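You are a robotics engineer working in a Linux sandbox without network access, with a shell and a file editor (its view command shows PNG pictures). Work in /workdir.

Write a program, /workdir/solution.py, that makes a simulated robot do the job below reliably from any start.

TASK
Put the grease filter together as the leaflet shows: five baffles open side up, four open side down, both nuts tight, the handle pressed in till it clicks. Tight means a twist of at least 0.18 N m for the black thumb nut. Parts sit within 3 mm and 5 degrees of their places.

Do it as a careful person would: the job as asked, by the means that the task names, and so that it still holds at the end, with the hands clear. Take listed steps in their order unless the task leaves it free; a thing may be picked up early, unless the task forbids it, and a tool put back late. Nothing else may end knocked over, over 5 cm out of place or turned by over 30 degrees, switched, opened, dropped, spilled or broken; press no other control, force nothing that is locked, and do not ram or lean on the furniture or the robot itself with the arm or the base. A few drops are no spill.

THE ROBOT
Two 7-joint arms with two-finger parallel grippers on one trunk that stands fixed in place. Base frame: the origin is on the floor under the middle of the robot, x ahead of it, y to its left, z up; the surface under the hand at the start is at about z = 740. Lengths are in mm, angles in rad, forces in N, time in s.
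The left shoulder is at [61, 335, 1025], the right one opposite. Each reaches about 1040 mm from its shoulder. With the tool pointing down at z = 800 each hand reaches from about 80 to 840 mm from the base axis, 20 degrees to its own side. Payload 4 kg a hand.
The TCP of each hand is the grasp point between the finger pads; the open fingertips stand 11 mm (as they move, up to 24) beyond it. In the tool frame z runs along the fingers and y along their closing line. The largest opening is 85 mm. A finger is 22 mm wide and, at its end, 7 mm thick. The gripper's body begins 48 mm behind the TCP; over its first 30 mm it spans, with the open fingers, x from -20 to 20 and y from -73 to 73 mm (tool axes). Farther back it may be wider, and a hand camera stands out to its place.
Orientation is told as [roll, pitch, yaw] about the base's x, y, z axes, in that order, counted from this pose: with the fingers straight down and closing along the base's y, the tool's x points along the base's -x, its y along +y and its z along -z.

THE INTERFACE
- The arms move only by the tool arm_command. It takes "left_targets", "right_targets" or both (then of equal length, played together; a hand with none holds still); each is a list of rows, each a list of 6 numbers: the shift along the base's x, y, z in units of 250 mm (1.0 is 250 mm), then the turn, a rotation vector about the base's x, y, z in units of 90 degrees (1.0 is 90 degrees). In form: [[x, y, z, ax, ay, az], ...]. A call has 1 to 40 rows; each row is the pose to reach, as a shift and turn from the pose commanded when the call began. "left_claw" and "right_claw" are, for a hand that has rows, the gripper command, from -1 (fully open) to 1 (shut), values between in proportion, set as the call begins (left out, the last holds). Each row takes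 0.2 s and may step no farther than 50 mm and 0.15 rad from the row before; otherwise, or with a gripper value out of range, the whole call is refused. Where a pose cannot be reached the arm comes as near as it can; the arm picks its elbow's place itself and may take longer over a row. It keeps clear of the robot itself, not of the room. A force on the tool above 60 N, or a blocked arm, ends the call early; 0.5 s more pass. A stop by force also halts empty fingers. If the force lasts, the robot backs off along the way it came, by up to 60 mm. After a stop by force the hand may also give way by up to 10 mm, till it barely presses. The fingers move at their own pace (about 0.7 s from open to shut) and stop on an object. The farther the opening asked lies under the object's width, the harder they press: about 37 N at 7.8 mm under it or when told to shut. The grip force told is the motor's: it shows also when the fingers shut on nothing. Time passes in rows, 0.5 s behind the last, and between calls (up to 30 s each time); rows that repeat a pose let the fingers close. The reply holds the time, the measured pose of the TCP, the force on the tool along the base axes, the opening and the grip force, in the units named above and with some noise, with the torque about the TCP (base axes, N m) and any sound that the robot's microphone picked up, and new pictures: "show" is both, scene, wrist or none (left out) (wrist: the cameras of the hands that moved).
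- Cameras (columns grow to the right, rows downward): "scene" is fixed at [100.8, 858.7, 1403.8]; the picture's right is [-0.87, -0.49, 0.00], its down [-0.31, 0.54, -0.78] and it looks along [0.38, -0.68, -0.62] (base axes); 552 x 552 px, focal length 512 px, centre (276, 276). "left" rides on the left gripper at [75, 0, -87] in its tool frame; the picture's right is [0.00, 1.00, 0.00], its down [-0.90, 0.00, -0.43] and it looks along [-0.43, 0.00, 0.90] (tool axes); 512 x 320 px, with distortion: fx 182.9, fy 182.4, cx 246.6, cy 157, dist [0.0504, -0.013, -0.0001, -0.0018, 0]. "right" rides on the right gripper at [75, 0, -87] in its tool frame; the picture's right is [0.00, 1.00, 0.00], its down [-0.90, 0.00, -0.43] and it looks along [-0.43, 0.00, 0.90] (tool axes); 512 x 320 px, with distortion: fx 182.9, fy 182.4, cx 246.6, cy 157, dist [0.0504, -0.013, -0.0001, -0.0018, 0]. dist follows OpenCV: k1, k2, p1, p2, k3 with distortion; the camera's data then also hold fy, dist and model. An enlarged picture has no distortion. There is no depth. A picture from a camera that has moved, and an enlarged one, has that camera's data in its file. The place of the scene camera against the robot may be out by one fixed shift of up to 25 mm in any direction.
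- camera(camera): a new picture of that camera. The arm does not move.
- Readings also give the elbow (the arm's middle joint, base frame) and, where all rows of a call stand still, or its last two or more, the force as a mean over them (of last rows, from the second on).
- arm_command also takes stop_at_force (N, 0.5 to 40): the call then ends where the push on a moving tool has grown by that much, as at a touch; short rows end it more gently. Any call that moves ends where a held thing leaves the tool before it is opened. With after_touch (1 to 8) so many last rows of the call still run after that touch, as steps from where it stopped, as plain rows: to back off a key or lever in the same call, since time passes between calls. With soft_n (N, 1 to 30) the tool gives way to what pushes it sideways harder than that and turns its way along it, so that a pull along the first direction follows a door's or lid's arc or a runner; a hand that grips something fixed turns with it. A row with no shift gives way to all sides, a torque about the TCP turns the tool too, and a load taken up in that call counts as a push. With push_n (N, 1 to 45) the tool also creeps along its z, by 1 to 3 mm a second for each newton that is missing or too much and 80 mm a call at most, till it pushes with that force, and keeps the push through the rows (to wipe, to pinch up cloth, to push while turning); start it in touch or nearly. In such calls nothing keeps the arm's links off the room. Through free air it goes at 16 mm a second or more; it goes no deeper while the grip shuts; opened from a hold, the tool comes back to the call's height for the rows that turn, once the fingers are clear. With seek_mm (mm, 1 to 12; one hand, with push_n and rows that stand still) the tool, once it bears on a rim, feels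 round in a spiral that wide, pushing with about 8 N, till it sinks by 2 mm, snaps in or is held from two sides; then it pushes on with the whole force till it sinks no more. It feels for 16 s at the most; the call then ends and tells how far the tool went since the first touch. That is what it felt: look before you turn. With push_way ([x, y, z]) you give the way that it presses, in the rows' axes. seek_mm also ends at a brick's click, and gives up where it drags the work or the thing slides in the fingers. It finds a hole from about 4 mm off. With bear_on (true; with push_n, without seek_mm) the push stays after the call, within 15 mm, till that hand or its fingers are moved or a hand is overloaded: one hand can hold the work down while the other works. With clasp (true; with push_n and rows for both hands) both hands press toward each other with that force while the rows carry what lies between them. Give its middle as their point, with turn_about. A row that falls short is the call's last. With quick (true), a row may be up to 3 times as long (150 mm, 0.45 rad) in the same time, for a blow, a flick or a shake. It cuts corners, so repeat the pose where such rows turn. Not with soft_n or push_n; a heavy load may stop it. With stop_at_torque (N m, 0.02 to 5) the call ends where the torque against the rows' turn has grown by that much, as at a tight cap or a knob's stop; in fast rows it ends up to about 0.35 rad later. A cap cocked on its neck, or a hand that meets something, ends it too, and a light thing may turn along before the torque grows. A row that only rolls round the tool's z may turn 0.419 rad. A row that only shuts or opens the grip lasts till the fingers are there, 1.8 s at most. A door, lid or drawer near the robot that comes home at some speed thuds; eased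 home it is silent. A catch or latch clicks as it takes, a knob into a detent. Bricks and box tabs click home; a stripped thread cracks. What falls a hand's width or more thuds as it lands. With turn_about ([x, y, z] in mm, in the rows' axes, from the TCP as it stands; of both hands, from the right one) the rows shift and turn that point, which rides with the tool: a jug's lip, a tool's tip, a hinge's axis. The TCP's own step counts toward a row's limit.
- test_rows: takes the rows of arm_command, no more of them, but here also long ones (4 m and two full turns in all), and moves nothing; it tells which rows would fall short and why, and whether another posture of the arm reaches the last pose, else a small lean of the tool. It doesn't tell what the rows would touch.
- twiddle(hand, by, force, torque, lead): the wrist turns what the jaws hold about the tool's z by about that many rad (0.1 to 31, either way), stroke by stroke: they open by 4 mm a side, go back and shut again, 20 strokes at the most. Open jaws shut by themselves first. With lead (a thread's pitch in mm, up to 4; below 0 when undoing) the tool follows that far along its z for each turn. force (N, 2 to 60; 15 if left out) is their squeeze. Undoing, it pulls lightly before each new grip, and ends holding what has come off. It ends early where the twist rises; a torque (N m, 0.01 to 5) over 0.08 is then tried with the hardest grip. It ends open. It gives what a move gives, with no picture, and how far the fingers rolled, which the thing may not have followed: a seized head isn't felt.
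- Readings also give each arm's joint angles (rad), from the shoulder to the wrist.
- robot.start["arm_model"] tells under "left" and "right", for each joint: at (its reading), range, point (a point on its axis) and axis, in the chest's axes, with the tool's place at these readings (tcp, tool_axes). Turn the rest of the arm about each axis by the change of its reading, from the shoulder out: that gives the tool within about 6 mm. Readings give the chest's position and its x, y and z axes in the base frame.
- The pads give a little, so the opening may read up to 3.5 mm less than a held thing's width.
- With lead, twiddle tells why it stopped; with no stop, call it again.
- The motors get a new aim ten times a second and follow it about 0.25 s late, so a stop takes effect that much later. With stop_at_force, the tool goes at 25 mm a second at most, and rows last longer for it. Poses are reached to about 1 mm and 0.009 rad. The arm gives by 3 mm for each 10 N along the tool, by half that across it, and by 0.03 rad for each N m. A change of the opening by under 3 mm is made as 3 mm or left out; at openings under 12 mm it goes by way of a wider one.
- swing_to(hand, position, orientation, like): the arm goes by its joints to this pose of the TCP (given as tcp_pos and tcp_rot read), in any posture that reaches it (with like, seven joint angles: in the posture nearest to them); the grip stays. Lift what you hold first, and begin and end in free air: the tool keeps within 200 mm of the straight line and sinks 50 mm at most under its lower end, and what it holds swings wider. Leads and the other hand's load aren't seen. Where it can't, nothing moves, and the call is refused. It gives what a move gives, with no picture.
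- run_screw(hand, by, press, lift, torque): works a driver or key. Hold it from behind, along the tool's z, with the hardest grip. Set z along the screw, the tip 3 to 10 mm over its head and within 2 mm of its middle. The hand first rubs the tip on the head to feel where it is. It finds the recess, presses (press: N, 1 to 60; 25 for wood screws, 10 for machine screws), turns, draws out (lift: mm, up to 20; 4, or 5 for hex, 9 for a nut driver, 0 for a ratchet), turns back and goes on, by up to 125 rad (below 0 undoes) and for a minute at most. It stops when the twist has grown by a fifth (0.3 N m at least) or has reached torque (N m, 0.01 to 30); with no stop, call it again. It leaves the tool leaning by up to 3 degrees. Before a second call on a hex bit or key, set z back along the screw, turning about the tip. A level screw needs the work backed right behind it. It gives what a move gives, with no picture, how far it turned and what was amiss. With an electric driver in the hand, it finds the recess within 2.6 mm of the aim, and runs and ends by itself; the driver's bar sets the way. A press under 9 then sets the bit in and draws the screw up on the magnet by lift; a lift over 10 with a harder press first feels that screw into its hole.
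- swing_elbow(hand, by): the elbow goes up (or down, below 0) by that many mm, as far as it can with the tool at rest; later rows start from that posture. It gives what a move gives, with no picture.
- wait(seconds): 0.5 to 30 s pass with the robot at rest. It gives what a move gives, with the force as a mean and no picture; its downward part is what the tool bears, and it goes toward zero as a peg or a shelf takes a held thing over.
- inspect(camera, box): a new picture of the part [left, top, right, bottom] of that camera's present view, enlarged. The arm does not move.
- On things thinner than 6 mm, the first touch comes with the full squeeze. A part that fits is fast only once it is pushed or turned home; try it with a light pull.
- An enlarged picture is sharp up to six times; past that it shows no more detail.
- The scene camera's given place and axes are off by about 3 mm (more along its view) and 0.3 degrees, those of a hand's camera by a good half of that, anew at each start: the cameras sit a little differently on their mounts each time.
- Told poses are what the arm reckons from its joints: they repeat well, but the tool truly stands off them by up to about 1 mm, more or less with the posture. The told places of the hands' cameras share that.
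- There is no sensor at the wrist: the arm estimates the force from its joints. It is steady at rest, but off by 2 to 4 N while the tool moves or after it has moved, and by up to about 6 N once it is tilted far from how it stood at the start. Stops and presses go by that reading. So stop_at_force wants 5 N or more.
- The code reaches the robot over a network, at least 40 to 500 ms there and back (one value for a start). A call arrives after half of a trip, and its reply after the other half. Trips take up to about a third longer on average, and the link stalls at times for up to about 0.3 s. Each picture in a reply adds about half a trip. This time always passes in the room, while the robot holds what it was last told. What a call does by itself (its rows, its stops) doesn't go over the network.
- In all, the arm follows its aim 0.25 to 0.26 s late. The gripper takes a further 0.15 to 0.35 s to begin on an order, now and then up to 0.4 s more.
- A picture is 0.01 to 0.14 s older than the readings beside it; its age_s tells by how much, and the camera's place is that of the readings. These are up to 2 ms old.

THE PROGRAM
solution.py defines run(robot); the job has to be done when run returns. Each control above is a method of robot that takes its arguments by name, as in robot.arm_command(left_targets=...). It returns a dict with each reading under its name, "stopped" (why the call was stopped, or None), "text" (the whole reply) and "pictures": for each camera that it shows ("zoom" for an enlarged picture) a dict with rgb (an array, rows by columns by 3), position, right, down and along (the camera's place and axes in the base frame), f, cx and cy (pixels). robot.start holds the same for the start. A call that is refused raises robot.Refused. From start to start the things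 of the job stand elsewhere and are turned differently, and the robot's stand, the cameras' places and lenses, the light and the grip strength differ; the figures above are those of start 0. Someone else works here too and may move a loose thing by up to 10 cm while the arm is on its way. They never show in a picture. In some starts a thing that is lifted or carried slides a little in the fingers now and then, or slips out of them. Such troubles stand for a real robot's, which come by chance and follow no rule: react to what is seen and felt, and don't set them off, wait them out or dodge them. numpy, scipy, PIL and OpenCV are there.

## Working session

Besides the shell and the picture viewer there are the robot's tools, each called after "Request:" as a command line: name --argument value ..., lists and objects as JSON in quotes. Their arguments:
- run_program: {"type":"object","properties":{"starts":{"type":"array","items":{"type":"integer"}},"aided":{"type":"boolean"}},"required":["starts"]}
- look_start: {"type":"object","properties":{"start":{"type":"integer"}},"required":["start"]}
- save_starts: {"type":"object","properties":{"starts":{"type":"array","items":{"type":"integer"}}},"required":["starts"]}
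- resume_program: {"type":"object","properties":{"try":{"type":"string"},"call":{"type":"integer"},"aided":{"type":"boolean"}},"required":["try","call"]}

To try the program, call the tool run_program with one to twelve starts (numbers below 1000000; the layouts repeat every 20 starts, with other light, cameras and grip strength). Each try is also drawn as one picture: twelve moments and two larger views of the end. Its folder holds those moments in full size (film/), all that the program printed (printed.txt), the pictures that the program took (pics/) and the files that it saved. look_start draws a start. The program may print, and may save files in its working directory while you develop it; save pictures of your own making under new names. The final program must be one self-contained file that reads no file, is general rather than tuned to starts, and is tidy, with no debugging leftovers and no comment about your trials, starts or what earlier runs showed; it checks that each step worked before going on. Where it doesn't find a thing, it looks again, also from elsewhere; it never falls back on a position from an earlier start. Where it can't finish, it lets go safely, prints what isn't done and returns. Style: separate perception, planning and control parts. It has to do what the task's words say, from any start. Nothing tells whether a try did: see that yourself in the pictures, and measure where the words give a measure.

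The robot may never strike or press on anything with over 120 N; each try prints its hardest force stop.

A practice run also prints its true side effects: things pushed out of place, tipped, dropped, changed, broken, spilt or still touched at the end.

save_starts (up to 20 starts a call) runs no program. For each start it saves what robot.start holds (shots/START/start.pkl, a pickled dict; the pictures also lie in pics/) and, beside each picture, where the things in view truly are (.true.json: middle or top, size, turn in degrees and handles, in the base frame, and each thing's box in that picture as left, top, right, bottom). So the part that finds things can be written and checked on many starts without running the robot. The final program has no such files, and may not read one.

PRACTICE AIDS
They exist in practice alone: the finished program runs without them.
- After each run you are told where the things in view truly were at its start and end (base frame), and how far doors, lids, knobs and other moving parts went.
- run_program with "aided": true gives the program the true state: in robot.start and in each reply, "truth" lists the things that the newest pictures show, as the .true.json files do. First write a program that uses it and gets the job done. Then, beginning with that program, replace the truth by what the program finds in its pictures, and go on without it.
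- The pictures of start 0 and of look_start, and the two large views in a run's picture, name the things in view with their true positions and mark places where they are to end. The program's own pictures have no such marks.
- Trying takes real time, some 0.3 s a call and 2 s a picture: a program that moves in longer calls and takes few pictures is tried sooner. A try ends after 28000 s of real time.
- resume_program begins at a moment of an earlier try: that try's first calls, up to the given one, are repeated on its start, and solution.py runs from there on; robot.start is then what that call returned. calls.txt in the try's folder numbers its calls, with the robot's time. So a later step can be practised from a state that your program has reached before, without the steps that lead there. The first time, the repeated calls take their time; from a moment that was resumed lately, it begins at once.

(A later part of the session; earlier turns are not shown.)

```bash
cd /workdir; cat src/p3_plan.py src/p4_control.py
```

```text
# ======================================================================================
# Planning
# ======================================================================================

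UPPER_ARM, FOREARM, WRIST_TO_TCP = 420.8, 314.4, 309.5
NEAREST, FARTHEST = 270.0, 716.0        # the wrist's distance from the shoulder
SPIN_MARGIN = 0.3                       # kept from the ends of the last joint


def shoulder(side):
    return np.array([61.0, side * 335.0, 1025.0])


def to_wrist(side, tool):
    return apply(tool, [0, 0, -WRIST_TO_TCP]) - shoulder(side)


def spin(side, tool):
    """The turn of the last joint (0 to 2 pi) with the elbow on top."""
    span = to_wrist(side, tool)
    length = np.linalg.norm(span)
    way = span / length
    cosine = np.clip((FOREARM ** 2 + length ** 2 - UPPER_ARM ** 2) / (2 * FOREARM * length), -1, 1)
    forearm = cosine * way - np.sqrt(1 - cosine ** 2) * unit(np.array([0, 0, 1.0]) - way[2] * way)
    x, y = np.cross(forearm, tool[:3, 2]) @ tool[:3, :2]
    return side * np.arctan2(-x, y) % (2 * np.pi)


def within_reach(side, tool):
    return (NEAREST < np.linalg.norm(to_wrist(side, tool)) < FARTHEST
            and abs(spin(side, tool) - np.pi) < np.pi - SPIN_MARGIN)


def wound_yaw(side, tool):
    """The tool's yaw, counted so that going from one to another keeps off the last joint's ends."""
    span = to_wrist(side, tool)
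    near = np.arctan2(span[1], span[0]) + side * spin(side, tool)
    return near + wrap(np.arctan2(-tool[0, 1], tool[1, 1]) - near)


def glide(side, start, end):
    """Poses on the straight line from start to end, turning the way the wrist allows."""
    first, last = wound_yaw(side, start), wound_yaw(side, end)
    unturned = [pose.copy() for pose in (start, end)]
    for pose, yaw in zip(unturned, (first, last)):
        pose[:3, :3] = turn(z=-yaw)[:3, :3] @ pose[:3, :3]
    distance, lean = gap(*unturned)
    count = int(max(1, np.ceil(distance / 44), np.ceil(np.hypot(last - first, lean) / 0.135)))
    poses = [blend(*unturned, (k + 1) / count) for k in range(count)]
    for k, pose in enumerate(poses):
        pose[:3, :3] = turn(z=first + (last - first) * (k + 1) / count)[:3, :3] @ pose[:3, :3]
    return poses


def placed_at(pose, x=None, y=None, z=None):
    """The pose with some of its coordinates replaced."""
    pose = pose.copy()
    pose[:3, 3] = [old if new is None else new for old, new in zip(pose[:3, 3], (x, y, z))]
    return pose


def route(side, start, end, height, middle):
    """Poses from start to end, no lower than that; the tool turns only in the open before `middle`."""
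    def way_out(pose):
        lifted = placed_at(pose, z=max(height, pose[2, 3]))
        pulled = placed_at(lifted, x=min(pose[0, 3], middle[0]))
        return [pose, lifted, pulled, placed_at(pulled, y=np.clip(pose[1, 3], middle[1] - 280, middle[1] + 280))]

    distance, angle = gap(start, end)
    if distance < 130 and angle < 0.4 and abs(wound_yaw(side, start) - wound_yaw(side, end)) < 0.4:
        stops = way_out(start)[:2] + way_out(end)[1::-1]
    else:
        stops = way_out(start) + way_out(end)[::-1]
    return [pose for a, b in zip(stops, stops[1:]) if max(gap(a, b)) > 1e-6 for pose in glide(side, a, b)]


@dataclass(eq=False)
class Grasp:
    """The tool's pose in a part's axes, and the openings before, during and after the hold."""
    tool: np.ndarray
    approach: float
    width: float
    release: float
    cost: float = 0.0


def grasp_at(x, y, tip_height, yaw, tilt, approach, width, release, cost=0.0):
    tool = tool_pose(x, y, tip_height + 11 * abs(np.sin(tilt)), yaw, tilt) @ shift(z=-tip_reach(width))
    return Grasp(tool, approach, width, release, cost)


def long_grasps(holds, offsets, tilts):
    """Grasps of a long part either way round, off its middle toward the camera and leaning."""
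    return [grasp_at(-offset * np.cos(yaw), y, tip, yaw, tilt, *openings, cost + 0.15 * offset + 20 * tilt)
            for (y, tip, openings, cost), yaw, offset, tilt in product(holds, (0, np.pi), offsets, tilts)]


GRASPS = {
    BAFFLE_UP: long_grasps([(0, 3.5, (46, 36, 43), 0), (17.4, 4, (14, 2.4, 12), 1), (-17.4, 4, (14, 2.4, 12), 1)],
                           (0, 25, 45), (0, 0.25, 0.5)),
    BAFFLE_DOWN: long_grasps([(0, 6, (46, 36, 43), 0), (0, 9, (42, 36, 43), 4)], (0, 25, 45), (0, 0.25, 0.5)),
    BAR: long_grasps([(0, 2.5, (34, 22, 32), 0)], (0, 20), (0, 0.25, 0.5, 0.65)),
    NUT: [grasp_at(0, 0, 3, yaw, 0, 40, 27.5, 38) for yaw in np.arange(18) * np.pi / 9],
    HANDLE: long_grasps([(0, 19.5, (30, 14, 30), 0)], (0,), (0, 0.25)),
    HANDLE_IN_BLOCK: long_grasps([(0, 19.5 + BLOCK_HEIGHT, (30, 14, 30), 0)], (0,), (0, 0.25)),
    HANDLE_FLAT: [grasp_at(x, 5.5, 2.5, yaw, 0, 28, 16, 30, cost)
                  for x in (PEG_X, -PEG_X) for yaw, cost in ((-np.pi / 2, 0), (np.pi / 2, 15))],
}
UPRIGHT = {HANDLE_FLAT: HANDLE_LAID, HANDLE_IN_BLOCK: shift(z=BLOCK_HEIGHT)}
LOOK_HEIGHT = 75.0                      # the tool above a grasp while it looks at the part
CARRY_HEIGHT = 78.0                     # a carried part's underside above the table
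STROKE = 1.8                            # the turn of a nut in one stroke


@dataclass(eq=False)
class Step:
    """A step of the leaflet: the part, how it may be found, and its seats in the frame's axes."""
    name: str
    part: Shape
    found_as: tuple
    seats: list
    hover: float


def baffle_seats(ribs, height):
    return [shift(rib * RIB_PITCH, 0, height) @ turn(z=np.pi / 2) for rib in ribs]


def leaflet():
    bar_top = SIDE_TOP + BAR_HEIGHT
    return [Step("outer baffles, open side up", BAFFLE_UP, (BAFFLE_UP,), baffle_seats((-4, 4), LEDGE_TOP), 42),
            Step("inner baffles, open side up", BAFFLE_UP, (BAFFLE_UP,), baffle_seats((-2, 2, 0), LEDGE_TOP), 42),
            Step("baffles, open side down", BAFFLE_DOWN, (BAFFLE_DOWN,),
                 baffle_seats((-3, -1, 1, 3), POST_TOP - 16.8), 33),
            Step("clamp bar", BAR, (BAR,), [shift(z=SIDE_TOP)], 31),
            Step("thumb nuts", NUT, (NUT,), [shift(s * STUD_X, 0, bar_top) for s in (1, -1)], 19),
            Step("handle", HANDLE, (HANDLE_FLAT, HANDLE_IN_BLOCK), [shift(z=bar_top)], 15)]


@dataclass
class Bench:
    """What is known of the table: the frame, what sits in it, and what lies and stands round it."""
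    frame: Thing = None
    middle: np.ndarray = None
    seated: list = field(default_factory=list)
    loose: list = field(default_factory=list)
    obstacles: list = field(default_factory=list)
    refuted: list = field(default_factory=list)

    @property
    def parts(self):
        return [Thing(shape, self.frame.pose @ seat) for shape, seat in self.seated]

    def around(self, thing):
        """Everything else that fingers at this thing might meet."""
        return [other for other in (self.frame, *self.parts, *self.loose, *self.obstacles)
                if other is not thing and np.linalg.norm((other.at - thing.at)[:2]) < 420]


def clearance(tool, opening, things):
    points = apply(tool, gripper_points(opening))
    return min((thing.distance(points) for thing in things), default=np.inf)


def station_cost(side, tool, lift, opening, things):
    """What speaks against working at this pose and above it; infinite where it can't be done."""
    if not (within_reach(side, tool) and within_reach(side, raised(tool, lift))):
        return np.inf
    room = clearance(tool, opening, things)
    if room < 1.0:
        return np.inf
    return 3 * max(0, 7 - room) + 0.15 * max(0, np.linalg.norm(to_wrist(side, raised(tool, lift))) - 680)


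def passable(side, poses, opening, bench):
    return all(within_reach(side, pose) and clearance(pose, opening, bench.obstacles) > 1 for pose in poses)


def pick_options(bench, thing, sides=(1, -1)):
    """The (cost, side, grasp) of each way to take a thing."""
    around = bench.around(thing)
    options = [(grasp.cost + station_cost(side, thing.pose @ grasp.tool, LOOK_HEIGHT, grasp.approach, around),
                side, grasp) for side in sides for grasp in GRASPS[thing.shape]]
    return [option for option in options if option[0] < np.inf]


def stroke_start(side, place):
    """The tool's yaw from which a stroke at that place keeps the camera on the robot's side."""
    span = place - shoulder(side)
    return np.arctan2(span[1], span[0]) + (0.45 + STROKE if side > 0 else -0.45)


def place_options(bench, step, seat, side, hold, release):
    """The (cost, turned seat) of each way round that a part, held like this, can go to its seat."""
    if step.part is NUT:
        tool = bench.frame.pose @ seat @ hold
        turns = [stroke_start(side, tool[:3, 3]) - np.arctan2(-tool[0, 1], tool[1, 1])]
    else:
        turns = [0, np.pi]
    lift = carry_lift(step, seat)
    seats = [seat @ turn(z=angle) for angle in turns]
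    options = [(station_cost(side, bench.frame.pose @ turned @ hold, lift, release, [bench.frame]), turned)
               for turned in seats]
    return [option for option in options if option[0] < np.inf]


def carry_lift(step, seat):
    """How high over its seat a part arrives."""
    return CARRY_HEIGHT - step.part.bounds[0, 2] - seat[2, 3]


@dataclass
class Plan:
    """Which hand takes which thing how, and which hand sets it on which seat, held how."""
    cost: float
    thing: Thing
    side: int
    grasp: Grasp
    seat: np.ndarray = None
    turned: np.ndarray = None
    meeting: np.ndarray = None
    second: Grasp = None

    @property
    def hold(self):
        """The tool's pose in the axes of the upright part."""
        return inverse(UPRIGHT.get(self.thing.shape, np.eye(4))) @ self.grasp.tool


def direct_plan(bench, step, seat, picks):
    """The best way for one hand to bring one of the things to the seat."""
    plans, places = [], {}
    for thing, options in picks:
        for cost, side, grasp in options:
            plan = Plan(cost, thing, side, grasp, seat)
            if (side, grasp) not in places:
                places[side, grasp] = place_options(bench, step, seat, side, plan.hold, grasp.release)
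            for more, turned in places[side, grasp]:
                start, end = thing.pose @ grasp.tool, bench.frame.pose @ turned @ plan.hold
                more += 1.5 * abs(wound_yaw(side, start) - wound_yaw(side, end)) + 0.005 * gap(start, end)[0]
                plans.append((replace(plan, cost=cost + more, turned=turned), start, end))
    for plan, start, end in sorted(plans, key=lambda entry: entry[0].cost)[:25]:
        end = raised(end, carry_lift(step, seat))
        if passable(plan.side, route(plan.side, start, end, end[2, 3], bench.middle), plan.grasp.approach, bench):
            return plan
    return None


def handover_plan(bench, step, seat, picks):
    """The best way for one hand to hold a lying handle upright, and for the other to seat it."""
    plans = []
    for thing, options in picks:
        for (cost, side, grasp), yaw, second in product(options, np.arange(12) * np.pi / 6, GRASPS[HANDLE]):
            meeting = flat_pose(min(430, bench.middle[0] - 30), 0, yaw, TABLE_Z + 200)
            plan = Plan(cost + second.cost, thing, side, grasp, seat, None, meeting, second)
            start, giver, taker = raised(thing.pose @ grasp.tool, 180), meeting @ plan.hold, meeting @ second.tool
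            if -side * giver[1, 2] < 0.8 or not within_reach(-side, raised(taker, 60)):
                continue
            for more, turned in place_options(bench, step, seat, -side, second.tool, second.release):
                more += 10 * abs(giver[0, 2]) + abs(spin(side, start) - spin(side, giver))
                more += abs(spin(-side, taker) - spin(-side, bench.frame.pose @ turned @ second.tool))
                plans.append((replace(plan, cost=plan.cost + more, turned=turned), start, giver))
    for plan, start, giver in sorted(plans, key=lambda entry: entry[0].cost):
        if passable(plan.side, glide(plan.side, start, giver), plan.grasp.width, bench):
            return plan
    return None


def next_plan(bench, step, things, seats, sides):
    """The plan for the most awkward of the seats that can be served, so that it has first choice."""
    picks = [(thing, pick_options(bench, thing, sides)) for thing in things]
    planner = handover_plan if things[0].shape is HANDLE_FLAT else direct_plan
    plans = [planner(bench, step, seat, picks) for seat in seats]
    return max(filter(None, plans), key=lambda plan: plan.cost, default=None)


WALL_GRASPS = [grasp_at(s * STUD_X, t * 45, 23, yaw, 0, 26, 13.3, 26)
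               for s in (1, -1) for t in (1, -1) for yaw in (np.pi / 2, -np.pi / 2)]


def slide_plan(bench, step, things):
    """The (side, grasp, shift) of the shortest free slide of the frame that brings a seat into reach."""
    sides = {side for thing in things for _, side, _ in pick_options(bench, thing)}
    others = bench.loose + bench.obstacles
    shifts = sorted(product(range(0, -200, -10), range(-200, 201, 10)), key=lambda way: np.hypot(*way))
    for way in shifts[1:]:
        slid = shift(*way) @ bench.frame.pose
        if not any(np.linalg.norm(((slid @ seat)[:3, 3] - shoulder(side))[:2]) < 688
                   for seat in step.seats for side in sides):
            continue
        swept = [Thing(FRAME, blend(bench.frame.pose, slid, share)) for share in np.linspace(0.3, 1, 6)]
        if any(frame.overlaps(other, 14) for frame in swept for other in others):
            continue
        around = bench.loose + bench.obstacles + bench.parts
        options = [(sum(station_cost(side, pose @ grasp.tool, LOOK_HEIGHT, grasp.approach, around)
                        for pose in (bench.frame.pose, slid)) + 0.02 * np.linalg.norm(to_wrist(side, slid @ grasp.tool)),
                    side, grasp) for side in (1, -1) for grasp in WALL_GRASPS]
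        cost, side, grasp = min(options, key=lambda option: option[0])
        if cost < np.inf:
            return side, grasp, shift(*way)
    return None

# ======================================================================================
# Control
# ======================================================================================

class Arm:
    """One arm with its gripper and its camera. It keeps track of the pose last commanded."""

    def __init__(self, robot, name):
        self.robot, self.name = robot, name
        self.side = 1 if name == "left" else -1
        self.lens = robot.start["pictures"][name]
        self.read(robot.start)
        self.aim = self.pose
        self.told_mount = self.mount = inverse(self.pose) @ camera_pose(self.lens)

    def read(self, reply):
        roll, pitch, yaw = reply[self.name + "_tcp_rot"]
        self.pose = shift(*reply[self.name + "_tcp_pos"]) @ turn(z=yaw) @ turn(y=pitch) @ turn(x=roll) @ TOOL_DOWN
        self.opening = reply[self.name + "_grip_width"]
        self.reply = reply

    def call(self, control, **arguments):
        """Runs a control that leaves the arm commanded to where it then stands."""
        try:
            self.read(getattr(self.robot, control)(hand=self.name, **arguments))
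        except self.robot.Refused as refusal:
            raise Trouble(f"{control} was refused: {refusal}") from None
        self.aim = self.pose
        return self.reply

    def command(self, goals, opening=None, rest=0, **options):
        """Goes through the poses in straight lines and rests there. Tells why it stopped, if it did."""
        poses = [self.aim]
        for goal in goals:
            poses += between(poses[-1], goal, 46, 0.145)
        poses = poses[1:] + poses[-1:] * rest
        if opening is not None:
            options[self.name + "_claw"] = float(np.clip(1 - 2 * opening / 85, -1, 1))
        for first in range(0, len(poses), 40):
            part = poses[first:first + 40]
            rows = [[*map(float, (pose[:3, 3] - self.aim[:3, 3]) / 250),
                     *map(float, rotvec(pose @ inverse(self.aim)) / (np.pi / 2))] for pose in part]
            try:
                self.read(self.robot.arm_command(**{self.name + "_targets": rows}, **options))
            except self.robot.Refused as refusal:
                raise Trouble(f"a move was refused: {refusal}") from None
            short = any("out of reach" in key for key in self.reply)
            if short or self.reply["stopped"] or "push_n" in options:
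                self.aim = self.pose
                return self.reply["stopped"] or ("it fell short" if short else None)
            self.aim = blend(part[-1], self.pose, 0.3)
        return None

    def move(self, *goals, **options):
        """A move through free air."""
        stopped = self.command(goals, **options)
        if stopped:
            raise Trouble(f"the {self.name} arm stopped: {stopped}")

    def probe(self, goal, force):
        """Goes slowly toward the goal till it gets there or touches something."""
        stopped = self.command([goal], stop_at_force=force)
        if stopped and "as much as was asked" not in stopped:
            raise Trouble(f"the {self.name} arm stopped: {stopped}")

    def height_over(self, pose):
        return self.pose[2, 3] - pose[2, 3]

    def grip(self, opening):
        self.move(opening=opening, rest=4)

    def holds(self, grasp):
        return self.opening > 1.2 and abs(self.opening - grasp.width) < 3

    def look(self, box):
        picture = self.robot.inspect(camera=self.name, box=[int(edge) for edge in box])["pictures"]["zoom"]
        return View(picture, camera_pose(picture) @ inverse(self.told_mount), self.mount, self.opening)

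    def look_at(self, points):
        """An enlarged view that holds those points, as far as the camera sees them."""
        local = apply(inverse(self.pose @ self.mount), points)
        pixels = self.lens["f"] * local[:, :2] / np.maximum(local[:, 2:], 1.0) + (self.lens["cx"], self.lens["cy"])
        low, high = (np.clip(edge, 0, (512, 270)) for edge in (pixels.min(0) - 12, pixels.max(0) + 12))
        half = np.array([256, 160]) * np.clip(((high - low) / (512, 320)).max(), 0.4, 1)
        middle = np.clip((low + high) / 2, half, (512, 320) - half)
        return self.look(np.rint([*middle - half, *middle + half]))
```

```bash
cd /workdir; cat src/p5_job.py; cat dev/rec.py dev/sh.py dev/off.py dev/mk.sh
```

```text
# ======================================================================================
# The job
# ======================================================================================

SURVEY_BOX, FINGERS_BOX, SEAT_BOX = [108, 0, 404, 185], [136, 150, 356, 287], [36, 0, 456, 262]
SURVEY_STOPS = [(400, 640), (400, 460), (400, 260), (400, 60), (580, 60), (580, 260), (580, 460), (580, 640)]
TRAVEL_Z = TABLE_Z + 135
NUT_TORQUE, HANDLE_PUSH = 0.3, 32


def log(*a): pass


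class Job:
    def __init__(self, robot):
        self.arms = {1: Arm(robot, "left"), -1: Arm(robot, "right")}
        self.steps = leaflet()
        self.bench = Bench()
        self.held = {}                  # for a side: the grasp, and the tool's pose where it was taken

    # ---- moving about

    def unfold(self):
        """Brings both arms into the posture that the planning reckons with."""
        for side in (-1, 1):
            arm = self.arms[side]
            arm.move(placed_at(arm.aim, z=max(1100, arm.aim[2, 3])), opening=85)
            arm.call("swing_to", position=[400, side * 420, 1100], orientation=[0, 0, side * np.pi / 2],
                     like=[-side * 0.25, 0.1, 0, 1.6, 0, 1.5, 1.8])

    def travel(self, arm, goal, height=TRAVEL_Z, **options):
        middle = (500, 0) if self.bench.middle is None else self.bench.middle
        arm.move(*route(arm.side, arm.aim, goal, height, middle), rest=1, **options)

    def park(self, arm):
        rest = tool_pose(400, arm.side * 540, 1060, arm.side * np.pi / 2)
        if gap(arm.aim, rest)[0] > 20:
            self.travel(arm, rest)

    def hand(self, side):
        """That arm, with the other one out of its way."""
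        self.park(self.arms[-side])
        return self.arms[side]

    # ---- looking

    def sweep(self, arm):
        """Views of that arm's half of the table. The first sweep also finds how the camera is mounted."""
        self.park(arm)
        views, fingers = [], []
        for x, y in SURVEY_STOPS:
            stop = tool_pose(x, arm.side * y, 1060, arm.side * np.pi / 2)
            arm.move(*glide(arm.side, arm.aim, stop), opening=85, rest=1)
            views.append(arm.look(SURVEY_BOX))
            if arm.mount is arm.told_mount and x > 500:
                fingers.append(arm.look(FINGERS_BOX))
        if fingers:
            arm.mount = true_mount(fingers)
        for view in views:
            view.mount = arm.mount
        self.park(arm)
        return views

    def survey(self):
        bench = self.bench
        table = TableMap([view for side in (-1, 1) for view in self.sweep(self.hand(side))], (120, -720), (940, 860))
        bench.frame = find_frame(table, bench.frame)
        if bench.middle is None:
            bench.middle = bench.frame.at[:2].copy()
        wanted = [(shapes, sum(len(step.seats) for step in self.steps if step.found_as[0] in shapes))
                  for shapes in ((BAFFLE_UP, BAFFLE_DOWN), (BAR,), (NUT,), (HANDLE_FLAT, HANDLE_IN_BLOCK))]
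        bench.loose = find_loose(table, bench.frame, wanted + [((BLOCK,), 1)], bench.refuted)
        bench.obstacles = find_obstacles(table, bench.loose)
        log("survey", table, bench.frame, *bench.loose, *bench.obstacles)

    def examine(self, arm, thing):
        """Measures a loose thing, and its neighbours, from close by."""
        view = arm.look_at(thing.corners)
        around = self.bench.around(thing)
        seen = fit(thing, [view], slack_of(thing.shape, 5), around)
        other = {BAFFLE_UP: BAFFLE_DOWN, BAFFLE_DOWN: BAFFLE_UP}.get(thing.shape)
        rival = other and fit(Thing(other, thing.pose), [view], slack_of(other, 5), around)
        log("examine", view, seen, rival, (seen.at - thing.at)[:2])
        if seen.support < 0.4 or rival and rival.support > seen.support + 0.05:
            self.bench.refuted.append(thing)
            raise Trouble(f"no {thing.shape.name} is where one was seen")
        thing.pose = seen.pose
        for neighbour in self.bench.loose:
            if neighbour is not thing and neighbour.overlaps(thing, 35):
                seen = fit(neighbour, [view], slack_of(neighbour.shape, 3), self.bench.around(neighbour))
                if seen.support > 0.5:
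                    neighbour.pose = seen.pose

    def sight_frame(self, view, reach, blockers=()):
        """Measures the frame anew in that view."""
        bench = self.bench
        frame = fit(bench.frame, [view], [reach, reach, 1.5, 0, 0, reach / 150], [*blockers, *bench.parts])
        log("frame", view, frame, (frame.at - bench.frame.at)[:2])
        if frame.support < 0.4:
            raise Trouble("the frame is not where it was")
        frame.pose[2, 3] = TABLE_Z
        bench.frame = frame

    # ---- taking and letting go

    def close_on(self, arm, tool, grasp):
        """Comes down from above with open fingers and grips."""
        arm.move(raised(tool, 42), opening=grasp.approach, rest=2)
        arm.probe(tool, 8)
        if arm.height_over(tool) > 2.5:
            raise Trouble("the fingers met something on their way down")
        arm.grip(0)
        self.held[arm.side] = grasp, tool
        log("grip", arm)
        if not arm.holds(grasp):
            raise Trouble("the grip is not as wide as the part")

    def release(self, arm):
        grasp, _ = self.held.pop(arm.side)
        arm.grip(grasp.release)

    def let_go(self):
        """Puts back what the hands hold and lifts them clear."""
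        for side, arm in self.arms.items():
            if side in self.held:
                grasp, origin = self.held[side]
                if arm.holds(grasp) and gap(arm.aim, origin)[0] > 5:
                    self.travel(arm, raised(origin, 60))
                    arm.probe(origin, 6)
                self.release(arm)
            if arm.pose[2, 3] < TRAVEL_Z:
                arm.move(placed_at(arm.aim, z=TRAVEL_Z))

    def take(self, step, plan):
        """Looks at the thing again and picks it up. Gives the plan as that look has changed it."""
        arm, thing = self.hand(plan.side), plan.thing
        self.travel(arm, raised(thing.pose @ plan.grasp.tool, LOOK_HEIGHT), opening=46)
        self.examine(arm, thing)
        plan = next_plan(self.bench, step, [thing], [plan.seat], [plan.side])
        if not plan:
            raise Trouble(f"there is no room to take the {thing.shape.name}")
        tool = thing.pose @ plan.grasp.tool
        if max(np.divide(gap(arm.aim, raised(tool, LOOK_HEIGHT)), (10, 0.1))) > 1:
            self.travel(arm, raised(tool, LOOK_HEIGHT))
        self.close_on(arm, tool, plan.grasp)
        self.bench.loose.remove(thing)
        arm.move(raised(arm.aim, CARRY_HEIGHT))
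        return plan

    def hand_over(self, plan):
        """Turns the handle upright and passes it to the other hand."""
        giver, taker = self.arms[plan.side], self.arms[-plan.side]
        giver.move(placed_at(giver.aim, z=TABLE_Z + 205))
        giver.move(*glide(giver.side, giver.aim, plan.meeting @ plan.hold), rest=1)
        self.travel(taker, raised(plan.meeting @ plan.second.tool, 55), opening=85)
        handle = Thing(HANDLE, giver.pose @ inverse(plan.hold))
        view = taker.look_at(handle.corners)
        handle = fit(handle, [view], [3, 3, 3, 0.04, 0.02, 0.02], [Thing(gripper_shape(giver.opening), giver.pose)])
        log("handover", view, handle, handle.at - plan.meeting[:3, 3])
        if handle.support < 0.4:
            raise Trouble("the handle is not to be seen in the hand")
        self.close_on(taker, flat_pose(*handle.at[:2], heading(handle.pose), handle.at[2]) @ plan.second.tool, plan.second)
        self.release(giver)
        giver.move(giver.aim @ shift(z=-80))
        giver.move(*glide(giver.side, giver.aim, tool_pose(400, giver.side * 420, 1020, giver.side * np.pi / 2)))
        self.park(giver)

    # ---- fitting

    def align(self, arm, step, seat, hold, reach):
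        """Sees the frame and the held part in one view. Gives the tool's pose in the part's axes."""
        view = arm.look(SEAT_BOX)
        part = Thing(step.part, view.tool @ inverse(hold))
        seen = fit_in_hand(part, view)
        log("hold", view, seen, inverse(part.pose) @ seen.pose)
        if seen.support < 0.35:
            raise Trouble(f"the {step.part.name} does not sit in the fingers as it should")
        self.sight_frame(view, reach, [seen])
        return inverse(seen.pose) @ view.tool

    def lower(self, arm, step, seat, hold):
        """Carries the part over its seat and lowers it as far as it goes freely. Gives the seated tool pose."""
        bench = self.bench
        arrival = raised(bench.frame.pose @ seat @ hold, carry_lift(step, seat))
        self.travel(arm, arrival, arrival[2, 3])
        hold = self.align(arm, step, seat, hold, 5)
        free = {NUT: 6.3, HANDLE: 8.0}.get(step.part, 0.0)
        for _ in range(3):
            arm.move(raised(bench.frame.pose @ seat @ hold, step.hover), rest=1)
            hold = self.align(arm, step, seat, hold, 2)
            goal = bench.frame.pose @ seat @ hold
            arm.move(raised(goal, step.hover))
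            arm.probe(raised(goal, free - 1), 6)
            log("lowered", arm, inverse(goal) @ arm.pose)
            if arm.height_over(goal) > free + 3:
                arm.command([], rest=2, push_n=9, seek_mm=3, push_way=[0, 0, -1])
                log("sought", arm, inverse(goal) @ arm.pose)
            if arm.height_over(goal) < free + 3:
                return goal
            arm.move(raised(arm.aim, 6))
        raise Trouble(f"the {step.part.name} does not go into its seat")

    def tighten(self, arm, goal):
        """Turns the nut down in short strokes until the twist has risen."""
        turned = 0.0
        while turned < 60:
            reply = arm.call("twiddle", by=STROKE, lead=1.0, torque=NUT_TORQUE)
            self.held.pop(arm.side, None)
            turned += max(reply["fingers rolled"], 0.3)
            if reply["stopped"]:
                break
            arm.move(placed_at(goal, *arm.pose[:2, 3]))
        log("tightened", arm, turned, inverse(goal) @ arm.pose, arm.pose[:2, 3] - goal[:2, 3])
        if "torque asked for" not in (reply["stopped"] or ""):
            raise Trouble("the nut does not come tight")

    def press(self, arm, goal):
        """Presses the handle in until it clicks."""
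        for options in ({}, {"seek_mm": 2}):
            arm.command([], rest=8, push_n=HANDLE_PUSH, push_way=[0, 0, -1], **options)
            log("pressed", arm, inverse(goal) @ arm.pose)
            if "heard" in arm.reply or arm.height_over(goal) < 1.5:
                return
        raise Trouble("the handle does not click in")

    def confirm(self, arm, step, seat):
        """Lifts the hand and makes sure that the part sits in its seat."""
        arm.move(raised(arm.aim, 85))
        arm.grip(60)
        view = arm.look(SEAT_BOX)
        self.sight_frame(view, 4, [Thing(step.part, self.bench.frame.pose @ seat)])
        part = Thing(step.part, self.bench.frame.pose @ seat)
        seen = fit(part, [view], slack_of(step.part, 2.5) + [0, 0, 2.5, 0, 0, 0], [self.bench.frame, *self.bench.parts])
        log("confirm", view, seen, inverse(part.pose) @ seen.pose)
        if seen.support < 0.35 or gap(part.pose, seen.pose)[0] > 4:
            raise Trouble(f"the {step.part.name} is not seen in its seat")

    def slide_frame(self, step, things):
        """Draws the frame by its wall to where a seat comes within reach."""
        plan = slide_plan(self.bench, step, things)
        if not plan:
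            raise Trouble(f"the seats of the {step.name} are out of reach")
        side, grasp, way = plan
        log("slide", side, way[:2, 3])
        arm = self.hand(side)
        self.travel(arm, raised(self.bench.frame.pose @ grasp.tool, LOOK_HEIGHT), opening=46)
        self.sight_frame(arm.look(SEAT_BOX), 5)
        self.close_on(arm, self.bench.frame.pose @ grasp.tool, grasp)
        try:
            arm.probe(way @ arm.aim, 25)
        finally:
            self.release(arm)
        self.bench.frame.pose = shift(*(arm.pose - self.bench.frame.pose @ grasp.tool)[:2, 3]) @ self.bench.frame.pose
        arm.move(raised(arm.aim, 110))
        self.sight_frame(arm.look(SEAT_BOX), 9)

    def fit_one(self, step):
        """Fills one seat of the step."""
        things = [thing for thing in self.bench.loose if thing.shape in step.found_as]
        if not things:
            raise Trouble(f"no part for the {step.name} is to be seen")
        plan = next_plan(self.bench, step, things, step.seats, (1, -1))
        if not plan:
            return self.slide_frame(step, things)
        log("plan", plan)
        plan = self.take(step, plan)
        arm, hold = self.arms[plan.side], plan.hold
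        if plan.second:
            self.hand_over(plan)
            arm, hold = self.arms[-plan.side], plan.second.tool
        goal = self.lower(arm, step, plan.turned, hold)
        if step.part is NUT:
            self.tighten(arm, goal)
        else:
            if step.part is HANDLE:
                self.press(arm, goal)
            self.release(arm)
        self.confirm(arm, step, plan.turned)
        step.seats = [seat for seat in step.seats if seat is not plan.seat]
        self.bench.seated.append((step.part, plan.turned))

    def assemble(self):
        self.unfold()
        surveyed = False
        for step in self.steps:
            setbacks = 0
            while step.seats:
                try:
                    if not surveyed:
                        self.survey()
                        surveyed = True
                    self.fit_one(step)
                except Trouble as trouble:
                    print(f"Setback with the {step.name}: {trouble}")
                    setbacks += 1
                    if setbacks > 2:
                        raise
                    self.let_go()
                    surveyed = False

    def finish(self):
        self.let_go()
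        for arm in self.arms.values():
            self.park(arm)


def run(robot):
    job = Job(robot)
    for part in (job.assemble, job.finish):
        try:
            part()
        except Trouble as trouble:
            print(f"Given up: {trouble}")
    missing = [step.name for step in job.steps if step.seats]
    print("Not done: " + "; ".join(missing) if missing else "The filter is assembled.")

# ---- dev recording
import pickle, time
np.set_printoptions(precision=1,suppress=True,linewidth=200)
_look=Arm.look; _N=[0]; _OUT=open('log.txt','w'); _T0=time.time(); _CL=[0]; _NC=[0]
def _rlook(self,box):
    v=_look(self,box); _N[0]+=1; v.n=_N[0]
    pickle.dump(dict(picture=v.picture,tool=v.tool,mount=v.mount,opening=self.opening,name=self.name),open('v%03d.pkl'%v.n,'wb'))
    return v
Arm.look=_rlook
_read=Arm.read
def _rread(self,r):
    _read(self,r); _CL[0]=r['clock']
    if r.get('heard'): _OUT.write('   HEARD %s t=%.0f\n'%(r['heard'],r['clock']))
Arm.read=_rread
def d6(T): return np.r_[T[:3,3],np.degrees(rotvec(T))]
def _fmt(x):
    if isinstance(x,Thing): return '<%s %s %.1f s=%.2f>'%(x.shape.name.replace('baffle, open side ',''),x.at,np.degrees(heading(x.pose)),x.support)
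    if isinstance(x,View): return '#%d'%x.n
    if isinstance(x,TableMap): return '#%d-%d'%(x.views[0].n,x.views[-1].n)
    if isinstance(x,Arm): return '%s %s w=%.1f F=%s %s'%(x.name[0],x.pose[:3,3],x.opening,x.reply[x.name+'_wrist_force'],(x.reply['stopped'] or '')[-50:] if 'was asked' not in (x.reply['stopped'] or '') else 'touch')
    if isinstance(x,Plan): return 'side %d cost %.1f %s grasp %s tilt %.0f w %.0f seat %s'%(x.side,x.cost,_fmt(x.thing),apply(x.grasp.tool,[0,0,23]),np.degrees(np.arccos(-x.grasp.tool[2,2])),x.grasp.width,x.seat[:3,3])
    if isinstance(x,np.ndarray) and x.shape==(4,4): return str(d6(x))
    if isinstance(x,float): return '%.2f'%x
    return str(x)
def log(*a):
    _OUT.write('%4.0f '%_CL[0]+('\n     ' if a[0]=='survey' else ' ').join(_fmt(x) for x in a if x is not None)+'\n'); _OUT.flush()
    for v in a:
        if isinstance(v,View):
            v.noted=getattr(v,'noted',[])+[(t.shape.name,t.pose.copy(),t.support) for t in a if isinstance(t,Thing)][:1]
            pickle.dump(v.noted,open('v%03d.things'%v.n,'wb'))
        if isinstance(v,TableMap):
            pickle.dump(([w.n for w in v.views],[w.mount for w in v.views],[(t.shape.name,t.pose.copy(),t.support,t.shape.boxes) for t in a if isinstance(t,Thing)]),open('survey%03d.pkl'%v.views[0].n,'wb'))
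_print=print
def print(*a):
    _OUT.write('%4.0f !! '%_CL[0]+' '.join(map(str,a))+'\n'); _OUT.flush(); _print(('%.0f '%_CL[0]+' '.join(map(str,a)))[:170])
_run=run
def run(robot):
    _run(robot); _print('real %.0f s, cpu %.0f s, %d pictures'%(time.time()-_T0,time.process_time(),_N[0]))
# sh.py run cols scale n n n ...   (negative n: no overlay)
exec(open('/workdir/dev/off.py').read())
ims=[]
for n in map(int,sys.argv[4:]):
    v=rv(sys.argv[1],abs(n)); T=v.things if n>0 else []
    im=draw(v,T,T,k=float(sys.argv[3]),gain=190/np.percentile(v.grey,90)); ImageDraw.Draw(im).text((3,3),str(abs(n)),fill=(255,255,0)); ims.append(im)
mont(ims,int(sys.argv[2]))
import sys,pickle,glob,json,time,numpy as np
np.set_printoptions(precision=2,suppress=True,linewidth=160)
for f in sorted(glob.glob('/workdir/src/p*.py')): exec(compile(open(f).read(),f,'exec'))
from PIL import Image, ImageDraw
MOUNT=shift(75,0,-87); _a=np.radians(25.5)
MOUNT[:3,:3]=np.column_stack([[0,1,0],[-np.cos(_a),0,-np.sin(_a)],[-np.sin(_a),0,np.cos(_a)]])
def mkview(p,opening=85,mount=None): return View(p,camera_pose(p)@inverse(MOUNT),MOUNT if mount is None else mount,opening)
def survey_views(s):
    f=glob.glob(f'/workdir/runs/00[89]_start{s}/survey.pkl')[0]
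    return [mkview(p) for h,r,p in pickle.load(open(f,'rb'))]
def truth(s):
    seen={}
    for f in glob.glob(f'/workdir/shots/{s}/pics/*.true.json'):
        for t in json.load(open(f))['things']: seen[(t['name'],tuple(t['centre']))]=t
    return list(seen.values())
def draw(view,things,blockers=(),k=1,gain=1.0):
    im=cv2.resize(np.clip(view.rgb*gain,0,255).astype(np.uint8),None,fx=k,fy=k,interpolation=cv2.INTER_CUBIC)
    for j,t in enumerate(things):
        tr=Trace(view,t,[b for b in blockers if b is not t],np.zeros(6))
        if tr.count:
            for u in tr.pixels*k: im[int(u[1]),int(u[0])]=[(255,0,0),(0,255,0),(0,128,255)][j%3]
    return Image.fromarray(im)
def mont(ims,cols,out='/workdir/v/a.png'):
    w=max(i.size[0] for i in ims); h=max(i.size[1] for i in ims)
    M=Image.new('RGB',(w*cols,h*((len(ims)+cols-1)//cols)))
    for i,im in enumerate(ims): M.paste(im,((i%cols)*w,(i//cols)*h))
    M.save(out)
def mosaic(m,h=14):
    tot=0;W=1e-6
    for v,px,w in m.laid_flat(h): tot=tot+sample(v.rgb,px)*w[...,None]**3; W=W+w**3
    return (tot/W[...,None]).astype(np.uint8)
def desc(t): return '%s (%.1f %.1f %.1f) %.1f s=%.2f'%(t.shape.name,*t.at,np.degrees(heading(t.pose)),t.support)

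def rec_views(s,kind,name=None):
    f=sorted(glob.glob(f'/workdir/runs/01[01]_start{s}/survey.pkl'))[-1]
    return [View(p,t,m,o) for n,k,p,t,m,o in pickle.load(open(f,'rb')) if k==kind and name in (None,n)]
def cal_views(s):
    out={}
    for n in ('right','left'):
        m=true_mount(rec_views(s,'fingers',n)); out[n]=rec_views(s,'survey',n)
        for v in out[n]: v.told=v.mount; v.mount=m
    return out
FR={0:(489,-54,177),1:(550,-22,91),2:(572,55,2),3:(518,69,170),4:(663,115,177),5:(579,-92,175),6:(505,82,92),7:(559,29,90),8:(546,78,96),9:(485,22,88),10:(664,54,90),11:(528,-79,80),12:(502,-26,88),13:(540,121,165),14:(650,34,178),15:(425,111,89),16:(609,-58,87),17:(572,80,92),18:(449,56,1.5),19:(548,88,85)}
def frame0(s): x,y,a=FR[s%20]; return Thing(FRAME,flat_pose(x,y,np.radians(a)))
SHAPES={v.name:v for v in list(globals().values()) if isinstance(v,Shape)}
def rv(run,n):
    d=pickle.load(open(f'/workdir/runs/{run}/v{n:03d}.pkl','rb')); v=View(d['picture'],d['tool'],d['mount'],d['opening']); v.opening=d['opening']; v.name=d['name']
    try: v.things=[Thing(SHAPES[a],b,c) for a,b,c in pickle.load(open(f'/workdir/runs/{run}/v{n:03d}.things','rb'))]
    except FileNotFoundError: v.things=[]
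    return v
def d6(T): return np.r_[T[:3,3],np.degrees(rotvec(T))]
#!/bin/bash
# usage: mk.sh [extra dev files]
cd /workdir; cat src/p*.py "$@" > solution.py; python3 -m py_compile solution.py
```

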